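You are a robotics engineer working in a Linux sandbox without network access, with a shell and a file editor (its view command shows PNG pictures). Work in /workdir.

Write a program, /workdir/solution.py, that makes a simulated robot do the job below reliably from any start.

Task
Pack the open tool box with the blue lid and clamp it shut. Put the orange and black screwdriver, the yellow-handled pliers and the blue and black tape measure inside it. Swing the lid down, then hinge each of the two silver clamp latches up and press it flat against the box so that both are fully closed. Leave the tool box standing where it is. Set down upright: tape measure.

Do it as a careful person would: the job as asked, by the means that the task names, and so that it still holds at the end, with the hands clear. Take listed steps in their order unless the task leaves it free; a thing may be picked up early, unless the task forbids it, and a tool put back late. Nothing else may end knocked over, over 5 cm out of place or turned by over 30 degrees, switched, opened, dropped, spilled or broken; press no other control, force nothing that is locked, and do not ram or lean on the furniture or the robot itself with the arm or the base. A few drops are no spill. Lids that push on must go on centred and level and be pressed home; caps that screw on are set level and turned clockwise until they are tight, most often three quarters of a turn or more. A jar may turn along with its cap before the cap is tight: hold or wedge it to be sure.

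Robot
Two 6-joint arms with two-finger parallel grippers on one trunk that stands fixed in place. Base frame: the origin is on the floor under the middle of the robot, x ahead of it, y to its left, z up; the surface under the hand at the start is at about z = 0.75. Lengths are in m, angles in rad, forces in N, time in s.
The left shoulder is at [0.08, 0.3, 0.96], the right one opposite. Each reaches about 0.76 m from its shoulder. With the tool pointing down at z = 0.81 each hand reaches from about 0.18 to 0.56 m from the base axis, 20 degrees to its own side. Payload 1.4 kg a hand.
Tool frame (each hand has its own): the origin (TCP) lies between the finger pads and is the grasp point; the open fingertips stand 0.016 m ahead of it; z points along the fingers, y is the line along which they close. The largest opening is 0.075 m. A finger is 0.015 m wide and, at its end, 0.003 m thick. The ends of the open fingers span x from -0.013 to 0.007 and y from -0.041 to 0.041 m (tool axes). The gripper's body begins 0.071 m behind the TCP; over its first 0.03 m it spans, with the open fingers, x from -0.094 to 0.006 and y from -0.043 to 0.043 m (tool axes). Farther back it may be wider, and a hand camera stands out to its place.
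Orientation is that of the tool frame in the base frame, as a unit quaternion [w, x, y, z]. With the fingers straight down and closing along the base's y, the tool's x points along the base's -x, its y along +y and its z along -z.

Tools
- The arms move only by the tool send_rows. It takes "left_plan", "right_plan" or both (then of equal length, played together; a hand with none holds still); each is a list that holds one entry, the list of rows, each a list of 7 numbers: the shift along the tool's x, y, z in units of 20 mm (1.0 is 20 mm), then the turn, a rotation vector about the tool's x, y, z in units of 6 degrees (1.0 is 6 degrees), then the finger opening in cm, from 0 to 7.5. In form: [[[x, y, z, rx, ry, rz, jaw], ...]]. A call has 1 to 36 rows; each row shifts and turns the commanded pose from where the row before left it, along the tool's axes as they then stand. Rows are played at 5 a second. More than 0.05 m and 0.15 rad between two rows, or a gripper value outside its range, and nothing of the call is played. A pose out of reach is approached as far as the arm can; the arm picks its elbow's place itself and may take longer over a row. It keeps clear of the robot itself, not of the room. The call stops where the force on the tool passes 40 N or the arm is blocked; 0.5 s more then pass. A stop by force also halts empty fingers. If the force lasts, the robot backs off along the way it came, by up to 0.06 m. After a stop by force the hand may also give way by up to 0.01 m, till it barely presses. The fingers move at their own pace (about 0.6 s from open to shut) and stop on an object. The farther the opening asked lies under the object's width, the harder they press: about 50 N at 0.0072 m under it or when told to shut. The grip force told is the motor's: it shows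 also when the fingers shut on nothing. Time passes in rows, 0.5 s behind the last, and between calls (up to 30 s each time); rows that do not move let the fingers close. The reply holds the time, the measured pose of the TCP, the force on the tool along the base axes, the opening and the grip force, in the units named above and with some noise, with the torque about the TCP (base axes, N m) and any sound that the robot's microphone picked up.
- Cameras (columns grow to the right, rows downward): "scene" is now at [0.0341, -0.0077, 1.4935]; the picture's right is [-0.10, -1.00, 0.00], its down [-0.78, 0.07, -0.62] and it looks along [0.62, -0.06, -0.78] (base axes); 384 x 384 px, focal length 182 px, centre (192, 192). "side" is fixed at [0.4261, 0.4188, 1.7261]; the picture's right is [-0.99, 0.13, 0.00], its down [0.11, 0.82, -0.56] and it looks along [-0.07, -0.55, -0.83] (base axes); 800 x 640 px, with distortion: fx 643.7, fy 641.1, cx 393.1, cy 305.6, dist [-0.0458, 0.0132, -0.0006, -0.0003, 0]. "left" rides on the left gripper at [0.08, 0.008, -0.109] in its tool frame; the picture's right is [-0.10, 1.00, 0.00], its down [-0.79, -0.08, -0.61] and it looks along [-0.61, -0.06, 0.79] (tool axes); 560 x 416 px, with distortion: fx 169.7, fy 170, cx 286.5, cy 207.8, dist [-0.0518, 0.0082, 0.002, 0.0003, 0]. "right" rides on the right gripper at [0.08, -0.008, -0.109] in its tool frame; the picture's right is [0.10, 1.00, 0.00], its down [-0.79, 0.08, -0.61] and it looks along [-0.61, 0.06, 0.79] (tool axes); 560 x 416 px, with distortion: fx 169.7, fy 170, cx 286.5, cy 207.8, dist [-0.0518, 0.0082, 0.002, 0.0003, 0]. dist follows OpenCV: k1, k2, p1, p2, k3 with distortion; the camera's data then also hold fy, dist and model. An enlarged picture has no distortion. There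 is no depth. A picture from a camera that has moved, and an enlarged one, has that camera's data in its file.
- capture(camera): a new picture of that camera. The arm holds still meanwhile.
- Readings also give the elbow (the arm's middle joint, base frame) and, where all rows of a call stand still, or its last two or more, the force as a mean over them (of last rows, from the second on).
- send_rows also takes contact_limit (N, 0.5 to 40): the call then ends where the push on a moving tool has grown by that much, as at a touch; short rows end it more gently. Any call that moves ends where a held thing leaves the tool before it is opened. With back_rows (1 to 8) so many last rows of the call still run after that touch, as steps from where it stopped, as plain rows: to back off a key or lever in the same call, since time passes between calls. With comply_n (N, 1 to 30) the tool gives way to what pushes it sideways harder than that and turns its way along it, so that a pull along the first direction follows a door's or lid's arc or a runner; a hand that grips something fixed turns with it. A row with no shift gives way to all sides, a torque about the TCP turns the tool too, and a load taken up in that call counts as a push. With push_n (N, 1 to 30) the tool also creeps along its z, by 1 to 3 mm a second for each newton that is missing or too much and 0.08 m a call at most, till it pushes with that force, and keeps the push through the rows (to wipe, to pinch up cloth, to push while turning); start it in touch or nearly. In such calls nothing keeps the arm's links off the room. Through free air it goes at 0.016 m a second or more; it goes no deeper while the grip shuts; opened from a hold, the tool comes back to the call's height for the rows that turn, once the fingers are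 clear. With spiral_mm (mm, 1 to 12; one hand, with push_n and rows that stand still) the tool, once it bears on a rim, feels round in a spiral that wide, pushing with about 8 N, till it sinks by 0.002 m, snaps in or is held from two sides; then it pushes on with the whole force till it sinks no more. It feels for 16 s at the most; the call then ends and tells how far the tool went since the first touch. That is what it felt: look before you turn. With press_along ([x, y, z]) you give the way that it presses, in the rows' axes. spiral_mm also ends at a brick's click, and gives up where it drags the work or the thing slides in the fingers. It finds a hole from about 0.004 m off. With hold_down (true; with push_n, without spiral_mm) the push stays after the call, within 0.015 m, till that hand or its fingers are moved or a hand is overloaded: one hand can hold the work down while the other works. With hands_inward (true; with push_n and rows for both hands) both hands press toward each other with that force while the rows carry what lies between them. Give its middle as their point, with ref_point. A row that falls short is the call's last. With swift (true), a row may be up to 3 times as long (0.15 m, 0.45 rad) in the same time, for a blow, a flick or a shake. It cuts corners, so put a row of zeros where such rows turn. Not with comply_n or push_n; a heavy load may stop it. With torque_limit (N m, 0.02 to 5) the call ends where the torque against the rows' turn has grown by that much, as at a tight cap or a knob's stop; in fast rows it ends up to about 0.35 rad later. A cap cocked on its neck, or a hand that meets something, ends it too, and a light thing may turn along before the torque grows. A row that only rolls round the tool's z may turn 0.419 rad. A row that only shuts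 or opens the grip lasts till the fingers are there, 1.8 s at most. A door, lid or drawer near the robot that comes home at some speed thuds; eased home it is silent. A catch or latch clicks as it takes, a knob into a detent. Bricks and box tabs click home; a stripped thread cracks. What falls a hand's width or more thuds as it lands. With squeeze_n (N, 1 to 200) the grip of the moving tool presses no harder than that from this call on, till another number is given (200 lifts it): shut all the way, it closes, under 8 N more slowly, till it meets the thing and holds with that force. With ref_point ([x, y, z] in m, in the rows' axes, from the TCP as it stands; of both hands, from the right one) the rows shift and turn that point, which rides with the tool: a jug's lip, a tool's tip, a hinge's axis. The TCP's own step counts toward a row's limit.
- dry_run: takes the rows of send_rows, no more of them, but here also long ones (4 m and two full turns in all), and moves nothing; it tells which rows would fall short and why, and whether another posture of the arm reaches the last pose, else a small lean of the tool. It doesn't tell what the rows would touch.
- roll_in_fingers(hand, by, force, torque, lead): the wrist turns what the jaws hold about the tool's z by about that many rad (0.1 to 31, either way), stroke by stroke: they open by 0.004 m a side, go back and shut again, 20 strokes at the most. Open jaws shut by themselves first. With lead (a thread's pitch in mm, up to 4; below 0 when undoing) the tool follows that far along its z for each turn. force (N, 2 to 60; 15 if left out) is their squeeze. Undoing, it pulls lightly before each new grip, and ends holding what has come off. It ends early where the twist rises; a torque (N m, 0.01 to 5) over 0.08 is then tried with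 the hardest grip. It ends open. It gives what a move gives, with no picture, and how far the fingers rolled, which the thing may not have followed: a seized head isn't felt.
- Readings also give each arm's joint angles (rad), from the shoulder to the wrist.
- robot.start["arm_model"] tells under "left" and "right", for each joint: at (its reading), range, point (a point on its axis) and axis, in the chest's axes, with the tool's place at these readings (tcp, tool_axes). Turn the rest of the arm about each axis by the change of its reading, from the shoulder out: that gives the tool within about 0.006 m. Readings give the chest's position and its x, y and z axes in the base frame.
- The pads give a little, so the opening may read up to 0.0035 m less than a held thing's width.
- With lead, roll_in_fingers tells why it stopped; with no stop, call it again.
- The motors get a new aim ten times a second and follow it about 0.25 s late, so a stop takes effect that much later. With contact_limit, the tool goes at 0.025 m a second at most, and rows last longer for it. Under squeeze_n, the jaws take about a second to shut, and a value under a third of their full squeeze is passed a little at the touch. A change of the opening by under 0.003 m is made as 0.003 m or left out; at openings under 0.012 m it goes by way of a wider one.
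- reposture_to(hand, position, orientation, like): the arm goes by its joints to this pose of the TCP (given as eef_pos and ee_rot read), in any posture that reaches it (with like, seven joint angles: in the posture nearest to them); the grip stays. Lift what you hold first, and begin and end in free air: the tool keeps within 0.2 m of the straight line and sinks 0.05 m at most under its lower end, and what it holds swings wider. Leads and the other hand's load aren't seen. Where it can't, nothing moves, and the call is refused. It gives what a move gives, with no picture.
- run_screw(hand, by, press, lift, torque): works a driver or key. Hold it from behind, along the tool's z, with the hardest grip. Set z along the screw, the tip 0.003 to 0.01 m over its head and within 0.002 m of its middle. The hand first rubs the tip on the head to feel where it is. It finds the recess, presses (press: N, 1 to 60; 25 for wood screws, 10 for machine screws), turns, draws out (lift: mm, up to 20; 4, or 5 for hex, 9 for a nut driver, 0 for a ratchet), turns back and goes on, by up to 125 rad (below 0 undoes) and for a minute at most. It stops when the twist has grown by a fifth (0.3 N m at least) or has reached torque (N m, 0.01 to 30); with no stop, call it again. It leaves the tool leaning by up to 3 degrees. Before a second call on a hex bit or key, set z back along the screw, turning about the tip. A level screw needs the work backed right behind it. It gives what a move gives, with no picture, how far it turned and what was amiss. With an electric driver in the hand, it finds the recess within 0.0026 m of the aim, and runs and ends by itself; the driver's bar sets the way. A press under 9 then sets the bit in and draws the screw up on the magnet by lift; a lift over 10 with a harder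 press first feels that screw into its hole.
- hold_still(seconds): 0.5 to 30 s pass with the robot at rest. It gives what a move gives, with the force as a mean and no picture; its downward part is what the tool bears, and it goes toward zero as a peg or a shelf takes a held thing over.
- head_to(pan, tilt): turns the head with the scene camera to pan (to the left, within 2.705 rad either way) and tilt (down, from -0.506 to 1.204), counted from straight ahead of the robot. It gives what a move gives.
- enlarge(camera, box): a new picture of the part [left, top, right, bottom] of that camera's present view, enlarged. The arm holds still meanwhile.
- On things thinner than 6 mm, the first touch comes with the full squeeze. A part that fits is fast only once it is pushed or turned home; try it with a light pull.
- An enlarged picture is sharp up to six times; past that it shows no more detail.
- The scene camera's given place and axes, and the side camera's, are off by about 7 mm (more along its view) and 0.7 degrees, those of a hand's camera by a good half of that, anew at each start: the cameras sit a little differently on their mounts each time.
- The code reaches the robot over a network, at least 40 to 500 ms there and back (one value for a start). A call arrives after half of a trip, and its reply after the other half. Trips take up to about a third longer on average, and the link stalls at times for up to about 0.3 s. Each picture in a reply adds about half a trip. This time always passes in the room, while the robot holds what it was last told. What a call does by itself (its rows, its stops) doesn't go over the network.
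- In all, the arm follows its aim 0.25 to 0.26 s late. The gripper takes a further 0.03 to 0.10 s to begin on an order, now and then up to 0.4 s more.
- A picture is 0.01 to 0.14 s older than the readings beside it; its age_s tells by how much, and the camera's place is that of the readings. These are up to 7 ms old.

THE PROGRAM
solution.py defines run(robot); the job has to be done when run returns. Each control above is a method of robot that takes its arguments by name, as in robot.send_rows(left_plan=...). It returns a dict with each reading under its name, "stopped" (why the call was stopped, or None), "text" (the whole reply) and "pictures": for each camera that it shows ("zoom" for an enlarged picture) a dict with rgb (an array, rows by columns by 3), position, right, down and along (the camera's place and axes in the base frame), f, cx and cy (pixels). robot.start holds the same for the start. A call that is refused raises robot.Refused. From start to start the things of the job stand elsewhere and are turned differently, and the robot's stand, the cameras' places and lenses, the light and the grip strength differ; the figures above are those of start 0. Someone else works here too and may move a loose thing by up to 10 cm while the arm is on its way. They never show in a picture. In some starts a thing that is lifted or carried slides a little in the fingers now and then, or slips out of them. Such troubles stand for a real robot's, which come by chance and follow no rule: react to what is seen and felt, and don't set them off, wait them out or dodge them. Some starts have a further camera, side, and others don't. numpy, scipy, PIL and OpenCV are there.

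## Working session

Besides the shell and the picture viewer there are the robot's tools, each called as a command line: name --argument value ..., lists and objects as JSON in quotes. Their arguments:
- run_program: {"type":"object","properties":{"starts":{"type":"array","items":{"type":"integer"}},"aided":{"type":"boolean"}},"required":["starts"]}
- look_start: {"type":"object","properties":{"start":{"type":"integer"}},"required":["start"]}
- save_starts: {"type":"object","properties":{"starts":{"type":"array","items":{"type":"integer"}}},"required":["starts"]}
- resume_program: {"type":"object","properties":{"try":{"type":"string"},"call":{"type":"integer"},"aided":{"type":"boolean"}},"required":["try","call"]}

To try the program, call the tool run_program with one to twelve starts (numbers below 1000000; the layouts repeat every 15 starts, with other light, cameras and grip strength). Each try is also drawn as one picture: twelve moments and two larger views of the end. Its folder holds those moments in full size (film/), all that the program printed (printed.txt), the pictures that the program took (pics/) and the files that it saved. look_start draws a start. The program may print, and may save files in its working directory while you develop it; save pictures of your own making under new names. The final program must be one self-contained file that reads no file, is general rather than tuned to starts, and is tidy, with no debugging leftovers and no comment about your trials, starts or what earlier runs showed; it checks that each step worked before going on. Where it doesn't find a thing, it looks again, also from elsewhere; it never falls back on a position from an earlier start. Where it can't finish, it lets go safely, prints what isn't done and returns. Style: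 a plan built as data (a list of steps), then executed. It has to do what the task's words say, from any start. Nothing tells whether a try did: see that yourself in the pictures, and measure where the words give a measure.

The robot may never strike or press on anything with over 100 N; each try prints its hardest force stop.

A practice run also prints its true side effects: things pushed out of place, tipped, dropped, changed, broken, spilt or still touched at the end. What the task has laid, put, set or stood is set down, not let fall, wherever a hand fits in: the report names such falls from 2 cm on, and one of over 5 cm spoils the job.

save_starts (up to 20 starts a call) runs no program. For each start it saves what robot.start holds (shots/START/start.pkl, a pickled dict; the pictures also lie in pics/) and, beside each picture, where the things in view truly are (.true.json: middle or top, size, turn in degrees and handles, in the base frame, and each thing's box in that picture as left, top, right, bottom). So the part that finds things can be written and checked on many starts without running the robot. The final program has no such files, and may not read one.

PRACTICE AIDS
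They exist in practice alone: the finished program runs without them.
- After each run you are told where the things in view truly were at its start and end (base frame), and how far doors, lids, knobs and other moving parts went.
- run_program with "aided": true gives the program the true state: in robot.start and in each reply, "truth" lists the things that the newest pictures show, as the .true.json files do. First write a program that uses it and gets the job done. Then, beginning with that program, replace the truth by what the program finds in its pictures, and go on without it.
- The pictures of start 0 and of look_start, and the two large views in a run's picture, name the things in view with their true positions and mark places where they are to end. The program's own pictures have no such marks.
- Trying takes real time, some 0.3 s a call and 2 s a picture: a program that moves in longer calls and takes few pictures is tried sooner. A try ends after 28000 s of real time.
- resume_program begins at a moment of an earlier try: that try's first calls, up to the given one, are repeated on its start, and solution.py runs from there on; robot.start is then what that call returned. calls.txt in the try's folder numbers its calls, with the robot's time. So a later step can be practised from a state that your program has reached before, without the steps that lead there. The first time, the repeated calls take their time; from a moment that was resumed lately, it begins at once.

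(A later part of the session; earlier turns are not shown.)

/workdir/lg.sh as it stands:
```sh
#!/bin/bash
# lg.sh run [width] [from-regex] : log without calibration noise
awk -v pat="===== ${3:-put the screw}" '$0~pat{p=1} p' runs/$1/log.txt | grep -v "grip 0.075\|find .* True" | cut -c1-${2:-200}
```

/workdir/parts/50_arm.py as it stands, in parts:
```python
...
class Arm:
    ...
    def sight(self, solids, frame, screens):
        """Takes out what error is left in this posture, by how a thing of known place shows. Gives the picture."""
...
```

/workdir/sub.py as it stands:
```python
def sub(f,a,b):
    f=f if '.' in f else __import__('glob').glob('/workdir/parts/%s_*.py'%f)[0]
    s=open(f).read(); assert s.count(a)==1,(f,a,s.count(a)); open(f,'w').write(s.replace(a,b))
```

View /workdir/v.png

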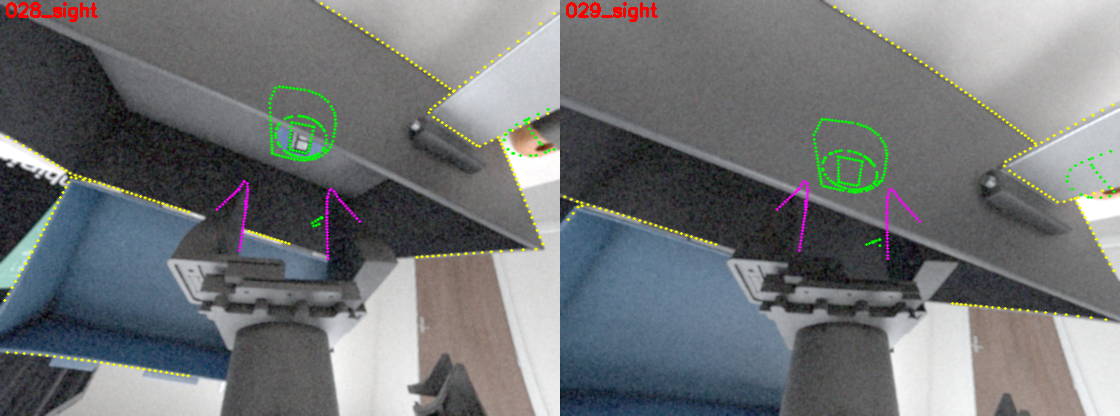

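```bash
cd /workdir && cp -r parts src/parts_v6 && python3 - <<'E'
from sub import sub
sub('70', '''Tells whether it is there.

        Its height''', '''Tells whether it is there or out of sight.

        Its height''')
sub('70', '''        return fit.support > 0.5

''', '''        return fit.support > 0.5 or not fit.count

''')
E
./build.sh debug && cat parts/60_planning.py
```

```text
1801 solution.py


# ---------------------------------------------------------------------------------------------
# Planning
# ---------------------------------------------------------------------------------------------

def search(cost, bounds, count, climbers):
    """The cheapest point within the bounds that ever fewer climbers, with ever shorter steps, find."""
    low, high = np.array(bounds, float).T
    points = RANDOM.uniform(low, high, (count, len(low)))
    costs = cost(points)
    for stride, keep in zip(np.geomspace(0.15, 0.008, 14), np.geomspace(climbers, 2, 14).astype(int)):
        points = points[np.argsort(costs)[:keep], None]
        steps = RANDOM.normal(size=(keep, max(12, 3 * climbers // keep), len(low)))
        steps[:, 0] = 0
        tries = np.clip(points + stride * (high - low) * steps, low, high)
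        costs = cost(tries.reshape(-1, len(low))).reshape(keep, -1)
        points, costs = tries[np.arange(keep), costs.argmin(axis=1)], costs.min(axis=1)
    return points[costs.argmin()]


def shortfall(*ratings):
    """A cost that grows as ratings fall below ample."""
    return sum(np.maximum(1.4 - rating, 0) ** 2 for rating in ratings)


def span(first, second):
    """How far apart two poses are, with a turn of 1 rad counting as 0.17 m."""
    by, spin = difference(first, second)
    return np.sqrt(dot(by, by) + 0.17 ** 2 * dot(spin, spin))


def evenly(path, spacing):
    """The same path with poses that are all about a given span apart."""
    marks = np.append(0, span(path[:-1], path[1:]).cumsum())
    places = np.interp(np.linspace(0, marks[-1], 4 + int(marks[-1] / spacing)), marks, np.arange(len(path)))
    last = np.minimum(places.astype(int), len(path) - 2)
    return nudged(path[last], *((places - last)[:, None] * step for step in difference(path[last], path[last + 1])))


def eased(path, strain):
    """A path as an elastic band: its poses move, by turns, to where they are less strained."""
    for stride in np.geomspace(0.012, 0.002, 30):
        for first in (1, 2):
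            free = np.arange(first, len(path) - 1, 2)
            steps = stride * RANDOM.normal(size=(12, len(free), 6))
            steps[0] = 0
            tries = nudged(path[free], steps[..., :3], 6 * steps[..., 3:])
            tension = sum((span(tries, path[free + side]) / 0.036) ** 4 for side in (-1, 1))
            path[free] = tries[(strain(tries) + tension).argmin(axis=0), np.arange(len(free))]
    return path


def route(arm, start, goal, scene, opening, load=None, but=None):
    """Poses that lead from start to goal: up and out, across above the table's clutter, down and in.

    A load keeps away from the table's edge, so that it could not fall to the floor.
    """
    obstacles, share = scene.obstacles(but), np.linspace(0, 1, 16)[1:, None]

    def paths(points):
        first, last = (nudged(end, part[:, :3], part[:, 3:] @ np.eye(3)[:2])[:, None]
                       for end, part in ((start, points[:, :5]), (goal, points[:, 5:10])))
        by, spin = difference(first, last)
        long_way, turned = points[:, None, 13:14] > 0.8, share ** np.exp(points[:, None, 14:])
        spin = spin * np.where(long_way, 1 - 2 * np.pi / np.linalg.norm(spin + 1e-9, axis=2, keepdims=True), 1)
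        across = nudged(first, share * by + np.sin(np.pi * share) * points[:, None, 10:13], turned * spin)
        legs = [nudged(a, *(share[2::3] * d for d in difference(a, b))) for a, b in ((start, first), (last, goal))]
        return np.concatenate([np.broadcast_to(start, first.shape), legs[0], across, legs[1]], axis=1)

    def strain(poses):
        away = np.min([np.linalg.norm((poses - end)[..., :2, 3], axis=-1) for end in (start, goal)], axis=0)
        ground = TABLE + np.clip(away - 0.03, 0, 0.07)
        room = np.minimum(arm.room(poses, obstacles, opening, load, ground[..., None]), poses[..., 2, 3] - ground)
        costs = shortfall(arm.margin(poses) / 0.15, room / 0.025) + 4 * shortfall(room / 0.01)
        if load:
            middle = load.carried(poses).balls()[0].mean(axis=-2)
            bounce = 0.07 + 0.25 * (middle[..., 2] - TABLE)
            costs += caution * np.maximum(bounce - scene.table_around(middle), 0) ** 2
        return costs

    def cost(points):
        poses = paths(points)
        poses, spans = poses[:, 1:], span(poses[:, :-1], poses[:, 1:])
        return (strain(poses) * (1 + spans / 0.03) / 2 + 12 * spans).sum(axis=1)

    via = [(-0.06, 0.06), (-0.06, 0.06), (0, 0.2), (-0.35, 0.35), (-0.35, 0.35)]
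    bounds = via + via + [(-0.12, 0.12), (-0.12, 0.12), (0, 0.12), (0, 1), (-1.2, 1.2)]
    for climbers, caution in ((24 if load else 12, 600), (24, 300), (48, 100)):
        path = paths(search(cost, bounds, 25 * climbers, climbers)[None])[0]
        path = eased(evenly(path, 0.025), strain)
        poses = evenly(path, 0.008)
        spares = (arm.margin(poses) - 0.03, 0.02), (arm.room(poses, obstacles, opening, load), 0.005)
        if all(spare.min() > min(spare[[0, -1]].min() - leeway, 0) for spare, leeway in spares):
            return path[1:]
    raise Trouble(f'there is no clear way for the {arm.side} arm')


def plan_views(arm, box, solids, obstacles, count):
    """A round of roomy poses from which the hand's camera sees the box, in postures as unlike as can be."""
    spots, pitch, roll, spin = np.split(RANDOM.uniform(
        [-0.36, -0.3, 0.1, -0.9, -0.7, -2.5], [0.2, 0.15, 0.33, 0.3, 0.7, 2.5], (20000, 6)), [3, 4, 5], axis=1)
    tools = pose(carry(box, spots)) @ turn(Y, pitch[:, 0]) @ turn(X, roll[:, 0]) @ turn(Z, spin[:, 0]) @ DOWN
    corners = np.vstack([solid.corners for solid in solids[:2]])
    right, down, along = np.moveaxis(carry(inverse(tools @ arm.mount) @ box, corners), -1, 0)
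    in_view = (np.abs(right) < 1.5 * along) & (down < 0.5 * along) & (down > -1.15 * along)
    tools = tools[(in_view.mean(axis=1) > 0.8) & (arm.margin(tools) > 0.3) & (tools[:, 0, 3] > 0.28)]
    tools = np.array([arm.pose, *tools[arm.room(tools, obstacles, WIDE) > 0.04]])
    joints = arm.kinematics.joints(tools) * [2, 2, 2, 1, 1, 0.5]
    apart = np.linalg.norm(joints - joints[:, None], axis=2)
    chosen = [0, 1 + apart[0, 1:].argmin()]
    while len(chosen) <= count:
        chosen.append(1 + apart[chosen[1:], 1:].min(axis=0).argmax())
    for k in range(1, count):
        chosen[k:] = sorted(chosen[k:], key=apart[chosen[k - 1]].__getitem__)
    return tools[chosen[1:]]


def grasps(shape, grip, points):
    """The tool's pose from a grip's spot as it closes, and as it holds, from (flip, tilt, lean, twist, along)."""
    flip, tilt, lean, twist, along = points[:, :5].T
    height, hand = grip.spot[2, 3], turn(Y, grip.slant + tilt) @ turn(Z, flip) @ shift(z=0.016) @ DOWN
    if shape.boxy:
        # Flat sides line up with the pads, so the closing fingers rock the thing onto its outer edge.
        edge = shift(y=-np.sign(lean) * grip.width / 2, z=-height)
        return shift(along) @ edge @ turn(X, lean) @ inverse(edge) @ hand, shift(along) @ hand
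    # The lower fingertip goes down to the table, and the closing fingers take the twist out.
    depth = height - 0.005 * np.abs(np.sin(tilt)) - grip.opening / 2 * np.abs(np.sin(lean))
    hand = turn(X, lean) @ shift(z=-depth / np.cos(lean)) @ hand
    return shift(along) @ turn(Z, twist) @ hand, shift(along) @ hand


@dataclass
class Transfer:
    """A way to move a thing."""
    arm: Arm
    grip: Grip
    load: Body           # the thing in the tool's frame, once it is held
    grasp: np.ndarray    # the tool's pose, from the grip's spot, as the fingers close
    release: np.ndarray  # the tool's pose as they open
    rating: float
    cost: float


def plan_transfer(thing, body, grip, arm, flip, tilt, obstacles, area, bounds, merit):
    """The best grasp of a body, together with a resting pose within bounds in the area's frame.

    tilt: bounds of the hand's tilt, as shares of what the grip allows. For a body without a pose, any grasp will do.
    merit(resting) gives a further rating and a cost.
    """
    limits = [(flip, flip), grip.tilt * np.array(tilt), *((-most, most) for most in grip.leeway),
              *bounds, (-4, 4), (-grip.rock, grip.rock)]
    dislikes = np.array([0, 0.25, 0.1, 0.25, 0.1, 0, 0, 0, 0.05])
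    dislikes /= np.array([1, grip.tilt, *grip.leeway, 1, 1, 1, grip.rock]) ** 2 + 1e-12
    outcome = thing.shapes[grip.outcome]
    lifts = shift(z=HOVER * np.arange(3))[:, None]

    def judge(points):
        grasp, held = grasps(body.shape, grip, points)
        x, y, yaw, rock = points[:, 5:].T
        resting = Body(outcome, area @ shift(x, y) @ turn(Z, yaw))
        rocked = grip.seat @ turn(X, rock)
        centres, radii = Body(outcome, rocked @ inverse(grip.seat)).balls()
        sink = (outcome.balls[:, 2] - radii).min() - (centres[..., 2] - radii).min(axis=1)
        release = shift(z=sink) @ resting.pose @ rocked @ held
        rest_rating, rest_cost = merit(resting)
        ratings = [(arm.rating(lifts @ release, obstacles, grip.loose) + [[0], [0], [0.3]]).min(axis=0),
                   clearance(*resting.carried(lifts).balls(), obstacles).min(axis=0) / 0.015,
                   arm.margin(moved(release, 0.12 * Z)) / 0.25 + 0.7, rest_rating]
        if body.pose is not None:
            ample = 0.006 if body.shape.boxy else 0.015
            tools = body.pose @ grip.spot @ np.array([grasp, grip.above @ grasp])
            ratings.append(arm.rating(tools, obstacles, grip.opening, ample, body.shape.crowding).min(axis=0))
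        cost = shortfall(*ratings) + points ** 2 @ dislikes + (sink / 0.03) ** 2 + rest_cost + grip.drawback
        return inverse(grip.seat @ held), grasp, release, np.min(ratings, axis=0), cost

    best = search(lambda points: judge(points)[-1], limits, count=6000, climbers=120)
    in_hand, *others = (value[0] for value in judge(best[None]))
    return Transfer(arm, grip, Body(outcome, in_hand), *others)


def first_workable(transfers, thing, scene):
    """The first of the transfers that is within reach and has clear ways to the thing and on with it."""
    for transfer in transfers:
        arm, grip = transfer.arm, transfer.grip
        above = scene.bodies[thing].pose @ grip.spot @ grip.above @ transfer.grasp
        if transfer.rating > 0:
            with suppress(Trouble):
                route(arm, arm.rest, above, scene, grip.opening)
                route(arm, above, moved(transfer.release, HOVER * Z), scene, grip.width, transfer.load, thing)
                return transfer
    return None


def plan_packing(arms, thing, scene, later, setbacks, untouched):
    """A transfer into the box or, where no grasp serves both ends, to the table for a better grasp.

    later: the things whose berths are to stay free. setbacks: the arms and grips that have gone wrong with it.
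    An untouched thing may also be set down again close to where it lies.
    """
    body, obstacles, box = scene.bodies[thing], scene.obstacles(thing), scene.box
    reserved = [Obstacle(box, *other.berth, (-RIM, RIM)) for other in later]

    def options(start, grips, area, stretches, merit, tilts=((-1, 1),)):
        transfers = [plan_transfer(thing, start, grip, arm, flip, tilt, obstacles, area, bounds, merit)
                     for grip, arm, flip, tilt, bounds in product(grips, arms, (0, np.pi), tilts, stretches)]
        for transfer in transfers:
            transfer.cost += 0.5 * setbacks.count((transfer.arm, transfer.grip))
        return sorted(transfers, key=lambda transfer: transfer.cost)

    def in_box(resting):
        centres, radii = resting.balls()
        off_berth = (centres.mean(axis=1) - carry(box, [*np.mean(thing.berth, axis=1), 0]))[:, :2]
        within = -(scene.beyond_walls(centres) + radii).max(axis=1)
        rating = np.minimum(1.2 + clearance(centres, radii, reserved) / 0.02, within / 0.015)
        return rating, 40 * dot(off_berth, off_berth)

    floor, inside = box @ shift(z=WALL), [[(-BOX_X, BOX_X), (-BOX_Y, BOX_Y)]]
    packing_grips = [grip for grip in body.shape.grips if grip.outcome == 0]
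    direct = first_workable(options(body, packing_grips, floor, inside, in_box), thing, scene)
    if direct and direct.rating > 0.5 and direct.cost < 2:
        return direct

    @cache
    def ways_on(shape):
        """Grasps by which a thing on the table could be stood up or, if it need not be, be packed."""
        if shape.fallen:
            return options(Body(shape, None), shape.grips[:1], box, [in_front], on_table)
        tilts = (-1, -0.5), (-0.25, 0.25), (0.5, 1)
        return options(Body(shape, None), shape.grips[:1], floor, inside, in_box, tilts)[:8]

    def on_table(resting):
        sequels = ways_on(resting.shape if resting.shape.fallen else thing.shapes[0])
        grip = resting.shape.grips[0]
        spots = resting.pose @ grip.spot @ np.array([np.eye(4), grip.above])[:, None]
        onward = [np.minimum(sequel.rating, sequel.arm.rating(spots @ sequel.grasp, obstacles, WIDE).min(axis=0))
                  - (sequel.cost - sequels[0].cost) for sequel in sequels]
        centres, radii = resting.balls()
        return np.minimum(np.max(onward, axis=0), 0.4 + (scene.table_around(centres) - radii).min(axis=1) / 0.03), 0

    in_front = [(-0.26, 0.12), (-0.32, -0.13)]
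    close_by = carry(inverse(box), body.pose[:3, 3])[0, :2, None] + [-0.08, 0.08]
    stretches = [in_front, close_by] if untouched and not scene.inside(thing) else [in_front]
    staged = first_workable(options(body, body.shape.grips, box, stretches, on_table), thing, scene)
    if not (direct or staged):
        raise Trouble(f'there is no way to move the {thing.name}')
    return staged if staged and (not direct or staged.cost + 0.7 < direct.cost) else direct


def plan_sweep(arms, poses, choices, bounds, obstacles, opening):
    """The arm and the run of poses, from a family poses(points), that has most reach and room.

    A point begins with one of the choices; its other numbers lie within bounds, best in their middle.
    """
    def best(arm, choice):
        def cost(points):
            off_middle = (points[:, len(choice):] - np.mean(bounds, axis=1)) / np.ptp(bounds, axis=1)
            return shortfall(arm.rating(poses(points), obstacles, opening).min(axis=1)) + dot(off_middle, off_middle)

        point = search(cost, [(value, value) for value in choice] + bounds, count=100, climbers=4)[None]
        return cost(point)[0], arm, poses(point)[0]

    _, arm, sweep = min((best(arm, choice) for arm in arms for choice in choices), key=lambda option: option[0])
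    if arm.rating(sweep, obstacles, opening).min() < 0:
        raise Trouble('neither arm can get there')
    return arm, sweep


def by_fingertip(tip, flip):
    """The pose of a wide open hand whose lower fingertip has a given pose, with y toward the upper one."""
    return tip @ shift(0, WIDE / 2, -0.016) @ turn(Z, flip)


def lid_sweep(box, lid, points):
    """Open fingers astride an end of the lid, from its angle down, from (end, flip, slant, dip, radius).

    The lid comes to rest on the lower finger, whose tip ends just above the box's rim.
    """
    end, flip, slant, dip, radius = points.T[..., None]
    gap = (WIDE - LID_THICK) / 2
    angles = np.linspace(lid, (gap + 0.004) / radius[:, 0], 13, axis=1)
    tips = (lid_frame(angles) @ shift(end * (BOX_X - 0.02), -radius, -gap) @ turn(Z, np.pi / 2 + end * (np.pi / 2 - slant))
            @ turn(Y, dip * np.cos(angles)) @ facing(np.zeros(3), X, Y))
    return box @ by_fingertip(tips, flip)


def lifting_sweep(box, side, latch, points):
    """A pinch on the edges of a latch that swings it up, from (flip, first pitch, last pitch, yaw)."""
    flip, first, last, yaw = points.T[..., None]
    share = np.linspace(0, 1, 7)
    spots = carry(latch_frame(side, latch + share * (LATCH_RAISED - latch)), [0, -0.0095, 0.045])[:, 0]
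    return (box @ pose(spots) @ turn(Z, yaw) @ turn(-X, first + share * (last - first))
            @ facing(-0.007 * Y, Y, -Z) @ turn(Z, flip))


def clamping_sweep(box, side, points):
    """The lower fingertip slides in under a raised latch's lip while the upper one goes over the lid."""
    flip, pitch = points.T[..., None]
    ys, zs, flatter = np.array([(-0.175, 0.114, 5), (-0.148, 0.114, 5), (-0.134, 0.12, 5), (-0.119, 0.128, 0)]).T
    tips = shift(side * LATCH_X, ys, zs) @ turn(-X, pitch - flatter * DEG) @ facing(np.zeros(3), Y, -X)
    return box @ by_fingertip(tips, flip)
```

run_program --starts '[17,33,21,42]' --aided true

```text
start 17: the program ran to its end; ended at 570 s after 302 calls; force stops 0; side effects: none; picture: runs/033_start17/film.png
truly, at the start (base frame, m): cross screwdriver middle [0.283, -0.071, 0.765], turned -135.0 degrees; tool box top [0.587, -0.092, 0.754], turned -45.0 degrees; pliers middle [0.56, 0.217, 0.758], turned -135.0 degrees; tape measure middle [0.424, 0.071, 0.783], turned -135.0 degrees; tool box lid middle [0.706, 0.028, 0.965], turned to 105.0 degrees (shut 0.0, open 105.0); left tool box latch middle [0.412, -0.108, 0.832], turned to 90.0 degrees (shut 0.0, open 90.0); right tool box latch middle [0.571, -0.267, 0.832], turned to 90.0 degrees (shut 0.0, open 90.0); test lamp switch middle [0.464, -0.479, 0.779], turned to 7.0 degrees (shut -7.0, open 7.0); violet test lamp middle [0.495, -0.475, 0.792], turned 97.0 degrees; tool box middle [0.584, -0.095, 0.811], turned -45.0 degrees; tracker power switch middle [0.386, -0.598, 0.8], turned to -7.0 degrees (shut -7.0, open 7.0); violet test lamp cord middle [0.216, -0.544, 0.756]; log key middle [0.35, -0.633, 0.798], slid to -0.0 (shut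 0.0, open 0.005)
truly, at the end (base frame, m): cross screwdriver middle [0.662, -0.1, 0.769], turned 129.0 degrees; tool box top [0.586, -0.093, 0.754], turned -46.0 degrees; pliers middle [0.608, -0.115, 0.762], turned 123.0 degrees; tape measure middle [0.48, -0.022, 0.787], turned -129.0 degrees; tool box lid middle [0.584, -0.095, 0.915], turned to -0.0 degrees (shut 0.0, open 105.0); left tool box latch middle [0.426, -0.092, 0.871], turned to 0.0 degrees (shut 0.0, open 90.0); right tool box latch middle [0.582, -0.253, 0.871], turned to 0.0 degrees (shut 0.0, open 90.0); test lamp switch middle [0.464, -0.479, 0.779], turned to 7.0 degrees (shut -7.0, open 7.0); tracker power switch middle [0.386, -0.598, 0.8], turned to -7.0 degrees (shut -7.0, open 7.0); violet test lamp middle [0.495, -0.475, 0.792], turned 97.0 degrees; violet test lamp cord middle [0.216, -0.544, 0.756]; log key middle [0.35, -0.633, 0.798], slid to -0.0 (shut 0.0, open 0.005); calibration key middle [0.315, -0.668, 0.798], slid to -0.0 (shut 0.0, open 0.005); record key middle [0.279, -0.704, 0.798], slid to -0.0 (shut 0.0, open 0.005); violet test lamp plug middle [0.021, -0.672, 0.825], turned 135.0 degrees; tool box middle [0.582, -0.096, 0.811], turned -46.0 degrees
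truly, parts that move: tool box lid turns from 0 (shut) to 105 (open) degrees: 105 at the start, -0 to 105 on the way, -0 at the end; left tool box latch turns from 0 (shut) to 90 (open) degrees: 90 at the start, -0 to 90 on the way, 0 at the end; right tool box latch turns from 0 (shut) to 90 (open) degrees: 90 at the start, -0 to 90 on the way, 0 at the end; test lamp switch turns from -7 (shut) to 7 (open) degrees: 7 at the start, 7 to 7 on the way, 7 at the end; tracker power switch turns from -7 (shut) to 7 (open) degrees: -7 at the start, -7 to -7 on the way, -7 at the end; log key slides from 0 (shut) to 5 (open) mm: -0 at the start, -0 to -0 on the way, -0 at the end; calibration key slides from 0 (shut) to 5 (open) mm: -0 at the start, -0 to -0 on the way, -0 at the end; record key slides from 0 (shut) to 5 (open) mm: -0 at the start, -0 to -0 on the way, -0 at the end
The tool box is packed and clamped shut.

start 33: the program ran to its end; ended at 674 s after 347 calls; force stops 0; side effects: none; picture: runs/033_start33/film.png
truly, at the start (base frame, m): cross screwdriver middle [0.318, -0.035, 0.765], turned -135.0 degrees; tool box top [0.622, -0.057, 0.754], turned -45.0 degrees; pliers middle [0.595, 0.252, 0.758], turned -135.0 degrees; tape measure middle [0.459, 0.107, 0.783], turned -135.0 degrees; tool box lid middle [0.742, 0.063, 0.965], turned to 105.0 degrees (shut 0.0, open 105.0); left tool box latch middle [0.448, -0.073, 0.832], turned to 90.0 degrees (shut 0.0, open 90.0); right tool box latch middle [0.606, -0.231, 0.832], turned to 90.0 degrees (shut 0.0, open 90.0); test lamp switch middle [0.499, -0.444, 0.779], turned to 7.0 degrees (shut -7.0, open 7.0); violet test lamp middle [0.531, -0.44, 0.792], turned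 97.0 degrees; tracker power switch middle [0.421, -0.562, 0.8], turned to -7.0 degrees (shut -7.0, open 7.0); violet test lamp cord middle [0.251, -0.509, 0.756]; log key middle [0.385, -0.598, 0.798], slid to -0.0 (shut 0.0, open 0.005); tool box middle [0.619, -0.06, 0.811], turned -45.0 degrees; calibration key middle [0.35, -0.633, 0.798], slid to -0.0 (shut 0.0, open 0.005); record key middle [0.315, -0.668, 0.798], slid to -0.0 (shut 0.0, open 0.005); blue marker box middle [0.633, -0.661, 0.784], turned -147.0 degrees
truly, at the end (base frame, m): cross screwdriver middle [0.655, -0.057, 0.769], turned -61.0 degrees; tool box top [0.619, -0.059, 0.754], turned -46.0 degrees; pliers middle [0.597, -0.101, 0.762], turned -45.0 degrees; tape measure middle [0.513, 0.016, 0.787], turned 134.0 degrees; tool box lid middle [0.617, -0.061, 0.915], turned to -0.0 degrees (shut 0.0, open 105.0); left tool box latch middle [0.46, -0.058, 0.871], turned to 0.0 degrees (shut 0.0, open 90.0); right tool box latch middle [0.616, -0.219, 0.871], turned to 0.0 degrees (shut 0.0, open 90.0); test lamp switch middle [0.499, -0.444, 0.779], turned to 7.0 degrees (shut -7.0, open 7.0); tracker power switch middle [0.421, -0.562, 0.8], turned to -7.0 degrees (shut -7.0, open 7.0); violet test lamp cord middle [0.251, -0.509, 0.756]; violet test lamp middle [0.531, -0.44, 0.792], turned 97.0 degrees; log key middle [0.385, -0.598, 0.798], slid to -0.0 (shut 0.0, open 0.005); calibration key middle [0.35, -0.633, 0.798], slid to -0.0 (shut 0.0, open 0.005); record key middle [0.315, -0.668, 0.798], slid to -0.0 (shut 0.0, open 0.005); violet test lamp plug middle [0.056, -0.636, 0.825], turned 135.0 degrees; marker tracker cord middle [0.195, -0.697, 0.762]
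truly, parts that move: tool box lid turns from 0 (shut) to 105 (open) degrees: 105 at the start, -0 to 105 on the way, -0 at the end; left tool box latch turns from 0 (shut) to 90 (open) degrees: 90 at the start, -0 to 90 on the way, 0 at the end; right tool box latch turns from 0 (shut) to 90 (open) degrees: 90 at the start, -0 to 90 on the way, 0 at the end; test lamp switch turns from -7 (shut) to 7 (open) degrees: 7 at the start, 7 to 7 on the way, 7 at the end; tracker power switch turns from -7 (shut) to 7 (open) degrees: -7 at the start, -7 to -7 on the way, -7 at the end; log key slides from 0 (shut) to 5 (open) mm: -0 at the start, -0 to -0 on the way, -0 at the end; calibration key slides from 0 (shut) to 5 (open) mm: -0 at the start, -0 to -0 on the way, -0 at the end; record key slides from 0 (shut) to 5 (open) mm: -0 at the start, -0 to -0 on the way, -0 at the end
The tool box is packed and clamped shut.

start 21: the program ran to its end; ended at 663 s after 317 calls; force stops 0; side effects: none; picture: runs/033_start21/film.png
truly, at the start (base frame, m): cross screwdriver middle [0.212, -0.141, 0.765], turned -135.0 degrees; tool box top [0.516, -0.163, 0.754], turned -45.0 degrees; pliers middle [0.489, 0.146, 0.758], turned -135.0 degrees; tape measure middle [0.353, 0.001, 0.783], turned -135.0 degrees; tool box lid middle [0.636, -0.043, 0.965], turned to 105.0 degrees (shut 0.0, open 105.0); left tool box latch middle [0.341, -0.179, 0.832], turned to 90.0 degrees (shut 0.0, open 90.0); right tool box latch middle [0.5, -0.337, 0.832], turned to 90.0 degrees (shut 0.0, open 90.0); tool box middle [0.513, -0.166, 0.811], turned -45.0 degrees; violet test lamp middle [0.425, -0.546, 0.792], turned 97.0 degrees; test lamp switch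 middle [0.393, -0.55, 0.779], turned to 7.0 degrees (shut -7.0, open 7.0); tracker power switch middle [0.315, -0.668, 0.8], turned to -7.0 degrees (shut -7.0, open 7.0); violet test lamp cord middle [0.145, -0.615, 0.756]
truly, at the end (base frame, m): cross screwdriver middle [0.589, -0.191, 0.769], turned -58.0 degrees; tool box top [0.517, -0.159, 0.754], turned -46.0 degrees; pliers middle [0.492, -0.204, 0.762], turned -43.0 degrees; tape measure middle [0.418, -0.068, 0.787], turned 130.0 degrees; tool box lid middle [0.515, -0.161, 0.915], turned to -0.0 degrees (shut 0.0, open 105.0); left tool box latch middle [0.357, -0.157, 0.871], turned to 0.0 degrees (shut 0.0, open 90.0); right tool box latch middle [0.511, -0.319, 0.871], turned to 0.0 degrees (shut 0.0, open 90.0); test lamp switch middle [0.393, -0.55, 0.779], turned to 7.0 degrees (shut -7.0, open 7.0); violet test lamp middle [0.425, -0.546, 0.792], turned 97.0 degrees; tracker power switch middle [0.315, -0.668, 0.8], turned to -7.0 degrees (shut -7.0, open 7.0); tool box middle [0.513, -0.162, 0.811], turned -46.0 degrees; log key middle [0.279, -0.704, 0.798], slid to -0.0 (shut 0.0, open 0.005); violet test lamp cord middle [0.145, -0.615, 0.756]; calibration key middle [0.244, -0.739, 0.798], slid to -0.0 (shut 0.0, open 0.005)
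truly, parts that move: tool box lid turns from 0 (shut) to 105 (open) degrees: 105 at the start, -0 to 105 on the way, -0 at the end; left tool box latch turns from 0 (shut) to 90 (open) degrees: 90 at the start, -0 to 90 on the way, 0 at the end; right tool box latch turns from 0 (shut) to 90 (open) degrees: 90 at the start, -0 to 90 on the way, 0 at the end; test lamp switch turns from -7 (shut) to 7 (open) degrees: 7 at the start, 7 to 7 on the way, 7 at the end; tracker power switch turns from -7 (shut) to 7 (open) degrees: -7 at the start, -7 to -7 on the way, -7 at the end; log key slides from 0 (shut) to 5 (open) mm: -0 at the start, -0 to -0 on the way, -0 at the end; calibration key slides from 0 (shut) to 5 (open) mm: -0 at the start, -0 to -0 on the way, -0 at the end
While trying to put the screwdriver in the box: the left arm stopped: out of reach.
The tool box is packed and clamped shut.

start 42: the program ran to its end; ended at 845 s after 392 calls; force stops 0; side effects: none; picture: runs/033_start42/film.png
truly, at the start (base frame, m): cross screwdriver middle [0.318, -0.035, 0.765], turned -135.0 degrees; tool box top [0.622, -0.057, 0.754], turned -45.0 degrees; pliers middle [0.595, 0.252, 0.758], turned -135.0 degrees; tape measure middle [0.459, 0.107, 0.783], turned -135.0 degrees; tool box lid middle [0.742, 0.063, 0.965], turned to 105.0 degrees (shut 0.0, open 105.0); left tool box latch middle [0.448, -0.073, 0.832], turned to 90.0 degrees (shut 0.0, open 90.0); right tool box latch middle [0.606, -0.231, 0.832], turned to 90.0 degrees (shut 0.0, open 90.0); test lamp switch middle [0.499, -0.444, 0.779], turned to 7.0 degrees (shut -7.0, open 7.0); violet test lamp middle [0.531, -0.44, 0.792], turned 97.0 degrees; tracker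 power switch middle [0.421, -0.562, 0.8], turned to -7.0 degrees (shut -7.0, open 7.0); violet test lamp cord middle [0.251, -0.509, 0.756]; log key middle [0.385, -0.598, 0.798], slid to -0.0 (shut 0.0, open 0.005); tool box middle [0.619, -0.06, 0.811], turned -45.0 degrees; calibration key middle [0.35, -0.633, 0.798], slid to -0.0 (shut 0.0, open 0.005); record key middle [0.315, -0.668, 0.798], slid to -0.0 (shut 0.0, open 0.005); blue marker box middle [0.633, -0.661, 0.784], turned -147.0 degrees
truly, at the end (base frame, m): cross screwdriver middle [0.637, -0.02, 0.769], turned -73.0 degrees; tool box top [0.622, -0.056, 0.754], turned -45.0 degrees; pliers middle [0.349, -0.225, 0.758], turned -71.0 degrees; tape measure middle [0.459, 0.107, 0.783], turned -135.0 degrees; tool box lid middle [0.742, 0.063, 0.965], turned to 105.0 degrees (shut 0.0, open 105.0); left tool box latch middle [0.448, -0.073, 0.832], turned to 90.0 degrees (shut 0.0, open 90.0); right tool box latch middle [0.606, -0.231, 0.832], turned to 90.0 degrees (shut 0.0, open 90.0); tracker power switch middle [0.421, -0.562, 0.8], turned to -7.0 degrees (shut -7.0, open 7.0); test lamp switch middle [0.499, -0.444, 0.779], turned to 7.0 degrees (shut -7.0, open 7.0); violet test lamp cord middle [0.251, -0.509, 0.756]; log key middle [0.385, -0.598, 0.798], slid to -0.0 (shut 0.0, open 0.005); violet test lamp middle [0.531, -0.44, 0.792], turned 97.0 degrees; calibration key middle [0.35, -0.633, 0.798], slid to -0.0 (shut 0.0, open 0.005); record key middle [0.315, -0.668, 0.798], slid to -0.0 (shut 0.0, open 0.005); violet test lamp plug middle [0.056, -0.636, 0.825], turned 135.0 degrees; marker tracker cord middle [0.195, -0.697, 0.762]
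truly, parts that move: tool box lid turns from 0 (shut) to 105 (open) degrees: 105 at the start, 105 to 105 on the way, 105 at the end; left tool box latch turns from 0 (shut) to 90 (open) degrees: 90 at the start, 90 to 90 on the way, 90 at the end; right tool box latch turns from 0 (shut) to 90 (open) degrees: 90 at the start, 90 to 90 on the way, 90 at the end; test lamp switch turns from -7 (shut) to 7 (open) degrees: 7 at the start, 7 to 7 on the way, 7 at the end; tracker power switch turns from -7 (shut) to 7 (open) degrees: -7 at the start, -7 to -7 on the way, -7 at the end; log key slides from 0 (shut) to 5 (open) mm: -0 at the start, -0 to -0 on the way, -0 at the end; calibration key slides from 0 (shut) to 5 (open) mm: -0 at the start, -0 to -0 on the way, -0 at the end; record key slides from 0 (shut) to 5 (open) mm: -0 at the start, -0 to -0 on the way, -0 at the end
Not done: put the pliers in the box; set the pliers down there by hand; put the tape measure in the box; set the tape measure down there by hand; swing the lid down; hinge the left latch up; press the left latch flat; hinge the right latch up; press the right latch flat.
```

```bash
cd /workdir && ./lg.sh 033_start42 210 "put the pliers" | cut -c1-210 | head -120
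```

```text
[84 195s] ===== put the pliers in the box
[84 195s] PLAN pliers grip 1 left rating 0.20 z [-0.17  0.23 -0.96] y [ 0.   -0.97 -0.23] rest [-259 -164    4] y91
[86 229s] 028_sight.pkl left sup 0.96 n 26 err [1.4 0.6 0.2] [-0. -0.  0.] 
[86 229s]   follow True sup 0.89 n 95 0 [-231  200    0] y-91
[89 232s] 029_sight.pkl left sup 0.96 n 25 err [ 1.3  1.3 -0.1] [ 0. -0.  0.] 
[89 232s]   follow True sup 0.87 n 70 0 [-232  198    5] y-92
[100 242s]   lowered mm [-0.3  0.4 -5.5] deg [-0.2  0.2  0.4] aim-read [ -1.   1. -10.] F [-0.3  0.4  2.8] fz [-1, 0, 0, -1, 1, 2, 2, 2, 4, 4, 3]
[101 245s]   grip 0 12 -> 0.0149
[102 246s]   grip 0 200 -> 0.0143
[104 248s] 030_sight.pkl left sup 0.94 n 17 err [ 0.5 -1.4 -0.7] [ 0. -0.  0.] INHAND off [  3. -17.  -0.] tilt 4 vs 4 yaw -136 vs -149
[107 261s] 031_sight.pkl left sup 0.74 n 38 err [ 4.4 -1.4 -0.3] [ 0.1 -0.3 -0. ] INHAND off [  1. -18.  -3.] tilt 10 vs 9 yaw 61 vs 49
[112 264s] 032_sight.pkl left sup 0.80 n 40 err [ 4.9 -3.  -1. ] [-0.  -0.5 -0.1] INHAND off [  2. -17.  -2.] tilt 6 vs 5 yaw 59 vs 46
[120 271s]   lowered mm [-0.3  2.  -1. ] deg [0.5 0.4 0.1] aim-read [ -0.  -0. -14.] F [ 0.8 -1.3  4.2] fz [0, 0, 0, 1, 3, 5, 8, 4]
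[121 273s]   grip 0.028 200 -> 0.0281
[125 283s] 033_scene.pkl box [ 0.629 -0.044] -45.2 lid 105 latches 90.0 90.0 
      TRUE box [ 0.623 -0.056] -45 | 105.0 | 90.0 | 90.0 | cros [-16  36  19] y-28 t0 | plie [-246 -158    8] y102 t1 | tape [-231   -1   33] y-90 t1
[125 283s] ===== put the pliers in the box
[125 283s] PLAN pliers grip 0 left rating 0.16 z [ 0.08 -0.01 -1.  ] y [-0.01 -1.    0.01] rest [-234 -249    0] y-92
[127 319s] 034_sight.pkl left sup 0.60 n 30 err [4.5 0.4 0.1] [ 0.  -0.2  0.1] 
[127 319s]   follow True sup 0.91 n 98 5 [-264 -152    6] y90
[131 323s] 035_sight.pkl left sup 0.68 n 31 err [ 4.6  0.4 -0.1] [ 0.1 -0.3  0. ] 
[131 323s]   follow True sup 0.88 n 86 5 [-264 -152    5] y90
[142 333s]   lowered mm [-0.   1.5 -3.4] deg [0.4 0.2 0.7] aim-read [ -0.  -0. -11.] F [-2.9  2.6  5.4] fz [2, 2, 0, 1, 2, 1, 2, 2, 4, 8, 5]
[143 337s]   grip 0 12 -> 0.0494
[144 338s]   grip 0 200 -> 0.0490
[146 340s] 036_sight.pkl left sup 0.81 n 27 err [ 3.  -1.   2.7] [ 0.1 -0.4  0. ] INHAND off [ -8. -10.  -6.] tilt 2 vs 3 yaw 52 vs 45
[148 348s] 037_sight.pkl left sup 0.79 n 29 err [ 0.4 -0.6 -0.4] [-0.1 -0.1  0.1] INHAND off [-9. -5. -3.] tilt 2 vs 1 yaw -131 vs -137
[152 350s] 038_sight.pkl left sup 0.74 n 50 err [ 1.5  0.1 -1. ] [-0.2 -0.   0. ] INHAND off [-7. -6. -3.] tilt 1 vs 1 yaw -131 vs -137
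[163 360s]   lowered mm [-2.1  2.4  1.8] deg [ 0.5  0.4 -0.1] aim-read [ 2. -4. -6.] F [-2.2  2.3  2.4] fz [0, -2, -2, 0, -1, -1, 0, 1, 3, 5, 2]
[164 361s]   grip 0.063 200 -> 0.0630
[168 371s] 039_scene.pkl box [ 0.629 -0.044] -45.2 lid 105 latches 90.0 90.0 
      TRUE box [ 0.623 -0.056] -45 | 105.0 | 90.0 | 90.0 | cros [-16  36  19] y-28 t0 | plie [-241 -238    8] y-86 t1 | tape [-231   -1   33] y-90 t1
[168 371s] ===== put the pliers in the box
[168 371s] PLAN pliers grip 0 left rating 0.20 z [-0. -0. -1.] y [-0.  1. -0.] rest [-242 -183    0] y-40
[170 407s] 040_sight.pkl left sup 0.39 n 18 err [0. 0. 0.] [0. 0. 0.] 
[170 407s]   follow True sup 0.96 n 114 0 [-241 -245    4] y-87
[173 410s] 041_sight.pkl left sup 0.00 n 0 err [0. 0. 0.] [0. 0. 0.] 
[173 410s]   follow True sup 0.97 n 111 0 [-240 -244    3] y-86
[184 421s]   lowered mm [ 0.1 -1.1 -0.1] deg [-0.4 -0.4  0.1] aim-read [  1.   3. -15.] F [ 0.8 -3.3  5.3] fz [1, -1, 0, 0, 1, 2, 1, 3, 6, 9, 5]
[185 424s]   grip 0 12 -> 0.0512
[186 425s]   grip 0 200 -> 0.0509
[188 427s] 042_sight.pkl left sup 0.00 n 0 err [0. 0. 0.] [0. 0. 0.] INHAND off [-2. -1. -5.] tilt 1 vs 2 yaw -130 vs -131
[190 431s] 043_sight.pkl left sup 0.37 n 41 err [0. 0. 0.] [0. 0. 0.] INHAND off [ 0. -3. -3.] tilt 1 vs 1 yaw -84 vs -85
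[193 433s] 044_sight.pkl left sup 0.36 n 44 err [0. 0. 0.] [0. 0. 0.] INHAND off [ 1. -3. -4.] tilt 1 vs 1 yaw -84 vs -85
[202 441s]   lowered mm [ 0.9 -1.7  2.9] deg [-0.2 -0.3  0. ] aim-read [ 1.  3. -5.] F [-1.9  2.9  0.9] fz [0, -2, 1, 0, -1, 0, 2, 4, 1]
[203 443s]   grip 0.068 200 -> 0.0679
[207 452s] 045_scene.pkl box [ 0.629 -0.044] -45.2 lid 105 latches 90.0 90.0 
      TRUE box [ 0.623 -0.056] -45 | 105.0 | 90.0 | 90.0 | cros [-16  36  19] y-28 t0 | plie [-243 -184    8] y-39 t1 | tape [-231   -1   33] y-90 t1
[207 452s] ===== put the pliers in the box
[207 452s] PLAN pliers grip 0 right rating 0.19 z [-0.05  0.01 -1.  ] y [ 0.   -1.   -0.01] rest [-260 -200    0] y-10
[209 488s] 046_sight.pkl right sup 0.66 n 62 err [ 2.6 -1.3 -2.5] [ 0.1 -0.1 -0.2] 
[209 488s]   follow True sup 0.91 n 88 0 [-234 -184    4] y-39
[213 491s] 047_sight.pkl right sup 0.61 n 41 err [ 2.2  1.5 -4.5] [ 0.2  0.1 -0.2] 
[213 491s]   follow True sup 0.81 n 94 0 [-236 -181    1] y-37
[222 500s]   lowered mm [-0.   0.1 -1.5] deg [ 0.1 -0.   0.4] aim-read [ -1.  -4. -13.] F [-1.3 -0.5  6.3] fz [1, 0, 2, 1, 2, 4, 6, 8, 6]
[223 503s]   grip 0 12 -> 0.0517
[224 505s]   grip 0 200 -> 0.0514
[226 507s] 048_sight.pkl right sup 0.68 n 38 err [ 0.9 -0.5 -3.2] [-0.  -0.1 -0. ] INHAND off [-7. -6. -2.] tilt 2 vs 2 yaw -83 vs -82
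[228 510s] 049_sight.pkl right sup 1.00 n 12 err [ 2.  -3.  -0.9] [-0.1 -0.1 -0.1] INHAND off [-6. -4. -5.] tilt 2 vs 2 yaw -57 vs -56
[231 512s] 050_sight.pkl right sup 1.00 n 12 err [ 1.6 -2.  -0.4] [ 0.2  0.3 -0.1] INHAND off [-7. -6. -5.] tilt 1 vs 0 yaw -57 vs -55
[242 522s]   lowered mm [1.1 1.2 4.8] deg [ 0.2 -0.1 -0.1] aim-read [ 0. -2. -5.] F [1.9 2.7 2.3] fz [1, -2, -1, -1, 0, 0, 0, 1, 1, 7, 2]
[243 523s]   grip 0.068 200 -> 0.0682
[247 533s] 051_scene.pkl box [ 0.629 -0.044] -45.2 lid 105 latches 90.0 90.0 
      TRUE box [ 0.623 -0.056] -45 | 105.0 | 90.0 | 90.0 | cros [-16  36  19] y-28 t0 | plie [-267 -202    8] y-12 t1 | tape [-231   -1   33] y-90 t1
[247 533s] ===== put the pliers in the box
[247 533s] PLAN pliers grip 0 left rating 0.25 z [ 0.  0. -1.] y [-0.  1.  0.] rest [-246 -192    0] y-46
[249 568s] 052_sight.pkl left sup 0.87 n 30 err [2.8 0.7 0.4] [-0.1 -0.1  0.4] 
[249 568s]   follow True sup 0.99 n 102 0 [-266 -196    3] y-12
[253 572s] 053_sight.pkl left sup 0.75 n 16 err [3.5 0.2 0.3] [0.  0.3 0.2] 
[253 572s]   follow True sup 0.97 n 107 0 [-266 -196    4] y-12
[261 580s]   lowered mm [-1.1  0.5 -1.3] deg [-0.1  0.1 -0.1] aim-read [ -0.   2. -13.] F [0.7 1.  5.9] fz [2, 3, 1, 2, 2, 6, 7, 6]
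[262 584s]   grip 0 12 -> 0.0520
[263 585s]   grip 0 200 -> 0.0516
[265 587s] 054_sight.pkl left sup 0.86 n 14 err [ 3.1  0.2 -0.4] [0.  0.3 0.2] INHAND off [ 5. -6. -4.] tilt 1 vs 2 yaw -55 vs -57
[267 591s] 055_sight.pkl left sup 0.45 n 42 err [0. 0. 0.] [0. 0. 0.] INHAND off [ 3. -1. -4.] tilt 1 vs 0 yaw -89 vs -91
[269 592s] 056_sight.pkl left sup 0.43 n 42 err [0. 0. 0.] [0. 0. 0.] INHAND off [ 4. -2. -3.] tilt 1 vs 0 yaw -90 vs -91
[275 597s]   lowered mm [ 0.6 -1.5  2.4] deg [-0.1 -0.1 -0.4] aim-read [ 1.  3. -8.] F [-2.1  2.2  3.7] fz [0, 0, 0, 3, 4, 4]
[276 598s]   grip 0.068 200 -> 0.0676
[280 608s] 057_scene.pkl box [ 0.629 -0.044] -45.2 lid 105 latches 90.0 90.0 
      TRUE box [ 0.623 -0.056] -45 | 105.0 | 90.0 | 90.0 | cros [-16  36  19] y-28 t0 | plie [-245 -195    8] y-45 t1 | tape [-231   -1   33] y-90 t1
[280 608s] ===== put the pliers in the box
[280 608s] PLAN pliers grip 0 left rating 0.20 z [-0.  0. -1.] y [-0.  1.  0.] rest [-222 -254    0] y-59
[282 643s] 058_sight.pkl left sup 0.19 n 43 err [0. 0. 0.] [0. 0. 0.] 
[282 643s]   follow True sup 0.94 n 102 0 [-243 -195    4] y-45
[285 646s] 059_sight.pkl left sup 0.38 n 45 err [0. 0. 0.] [0. 0. 0.] 
[285 646s]   follow True sup 0.93 n 101 0 [-242 -196    3] y-45
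[295 656s]   lowered mm [ 0.1  0.2 -0.3] deg [-0.1 -0.  -0.1] aim-read [ -0.   3. -14.] F [-0.3 -1.6  5.9] fz [2, 2, 2, 1, 2, 2, 1, 4, 7, 6]
[296 660s]   grip 0 12 -> 0.0512
[297 661s]   grip 0 200 -> 0.0508
[299 663s] 060_sight.pkl left sup 0.61 n 41 err [1.7 0.7 2.7] [-0.1 -0.2  0.1] INHAND off [ 1. -3. -7.] tilt 1 vs 2 yaw -89 vs -90
[301 666s] 061_sight.pkl left sup 0.38 n 8 err [0. 0. 0.] [0. 0. 0.] INHAND off [-3. -0. -4.] tilt 1 vs 1 yaw -103 vs -104
[303 668s] 062_sight.pkl left sup 0.60 n 20 err [1.5 2.4 0.2] [-0.  -0.1  0.3] INHAND off [-0. -1. -4.] tilt 1 vs 0 yaw -103 vs -104
[311 675s]   lowered mm [-0.2  0.3  4. ] deg [-0.1 -0.1 -0.3] aim-read [ 1.  0. -6.] F [0.  0.8 0.2] fz [-1, -3, -2, 0, -1, 2, 3, 0]
[312 677s]   grip 0.068 200 -> 0.0677
[316 687s] 063_scene.pkl box [ 0.629 -0.044] -45.2 lid 105 latches 90.0 90.0 
      TRUE box [ 0.623 -0.056] -45 | 105.0 | 90.0 | 90.0 | cros [-16  36  19] y-28 t0 | plie [-226 -254    8] y-59 t1 | tape [-231   -1   33] y-90 t1
[316 687s] ===== put the pliers in the box
[316 687s] PLAN pliers grip 0 left rating 0.18 z [-0.  0. -1.] y [-0.  1.  0.] rest [-220 -262    0] y-68
[318 723s] 064_sight.pkl left sup 0.17 n 24 err [0. 0. 0.] [0. 0. 0.] 
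[318 723s]   follow True sup 0.97 n 98 0 [-225 -256    6] y-60
[322 727s] 065_sight.pkl left sup 0.30 n 10 err [0. 0. 0.] [0. 0. 0.] 
[322 727s]   follow True sup 0.95 n 99 0 [-224 -256    4] y-59
[333 737s]   lowered mm [-1.   1.4 -0.9] deg [ 0.3  0.2 -0.1] aim-read [  1.   1. -14.] F [-2.5  4.   4.6] fz [-1, -1, -2, -1, 0, 2, 2, 2, 4, 6, 5]
[334 740s]   grip 0 12 -> 0.0520
[335 742s]   grip 0 200 -> 0.0515
[337 744s] 066_sight.pkl left sup 0.79 n 14 err [ 3.  -1.5  1.1] [-0.  -0.1  0.1] INHAND off [ 1. -3. -6.] tilt 1 vs 2 yaw -103 vs -104
[339 747s] 067_sight.pkl left sup 0.00 n 0 err [0. 0. 0.] [0. 0. 0.] INHAND off [-1. -0. -4.] tilt 1 vs 1 yaw -111 vs -112
[344 751s] 068_sight.pkl left sup 0.00 n 0 err [0. 0. 0.] [0. 0. 0.] INHAND off [-1. -0. -5.] tilt 1 vs 1 yaw -112 vs -113
[355 760s]   lowered mm [-0.5  0.1  3.9] deg [-0.  -0.1  0. ] aim-read [ 2.  0. -7.] F [-1.   1.1  1.2] fz [-1, -1, -1, -2, 0, 0, 1, 1, 3, 4, 1]
[356 762s]   grip 0.068 200 -> 0.0684
[360 772s] 069_scene.pkl box [ 0.629 -0.044] -45.2 lid 105 latches 90.0 90.0 
      TRUE box [ 0.623 -0.056] -45 | 105.0 | 90.0 | 90.0 | cros [-16  36  19] y-28 t0 | plie [-223 -261    8] y-67 t1 | tape [-231   -1   33] y-90 t1
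[360 772s] ===== put the pliers in the box
[360 772s] PLAN pliers grip 0 right rating 0.25 z [ 0. -0. -1.] y [ 0. -1.  0.] rest [ -65 -311    0] y-26
[362 806s] 070_sight.pkl right sup 0.85 n 39 err [ 4.  -1.  -1.7] [-0.2  0.1 -0. ] 
[362 806s]   follow True sup 0.88 n 94 0 [-214 -264    3] y-67
[365 809s] 071_sight.pkl right sup 0.67 n 42 err [ 1.3  1.1 -2.2] [-0.1  0.1  0.1] 
[365 809s]   follow True sup 0.88 n 93 0 [-217 -265    3] y-66
[372 816s]   lowered mm [-0.9  0.3 -0.2] deg [-0.1 -0.1 -0.3] aim-read [-1. -1. -7.] F [-0.6 -0.3  3. ] fz [4, 2, 0, 1, 6, 7, 3]
[373 820s]   grip 0 12 -> 0.0517
```

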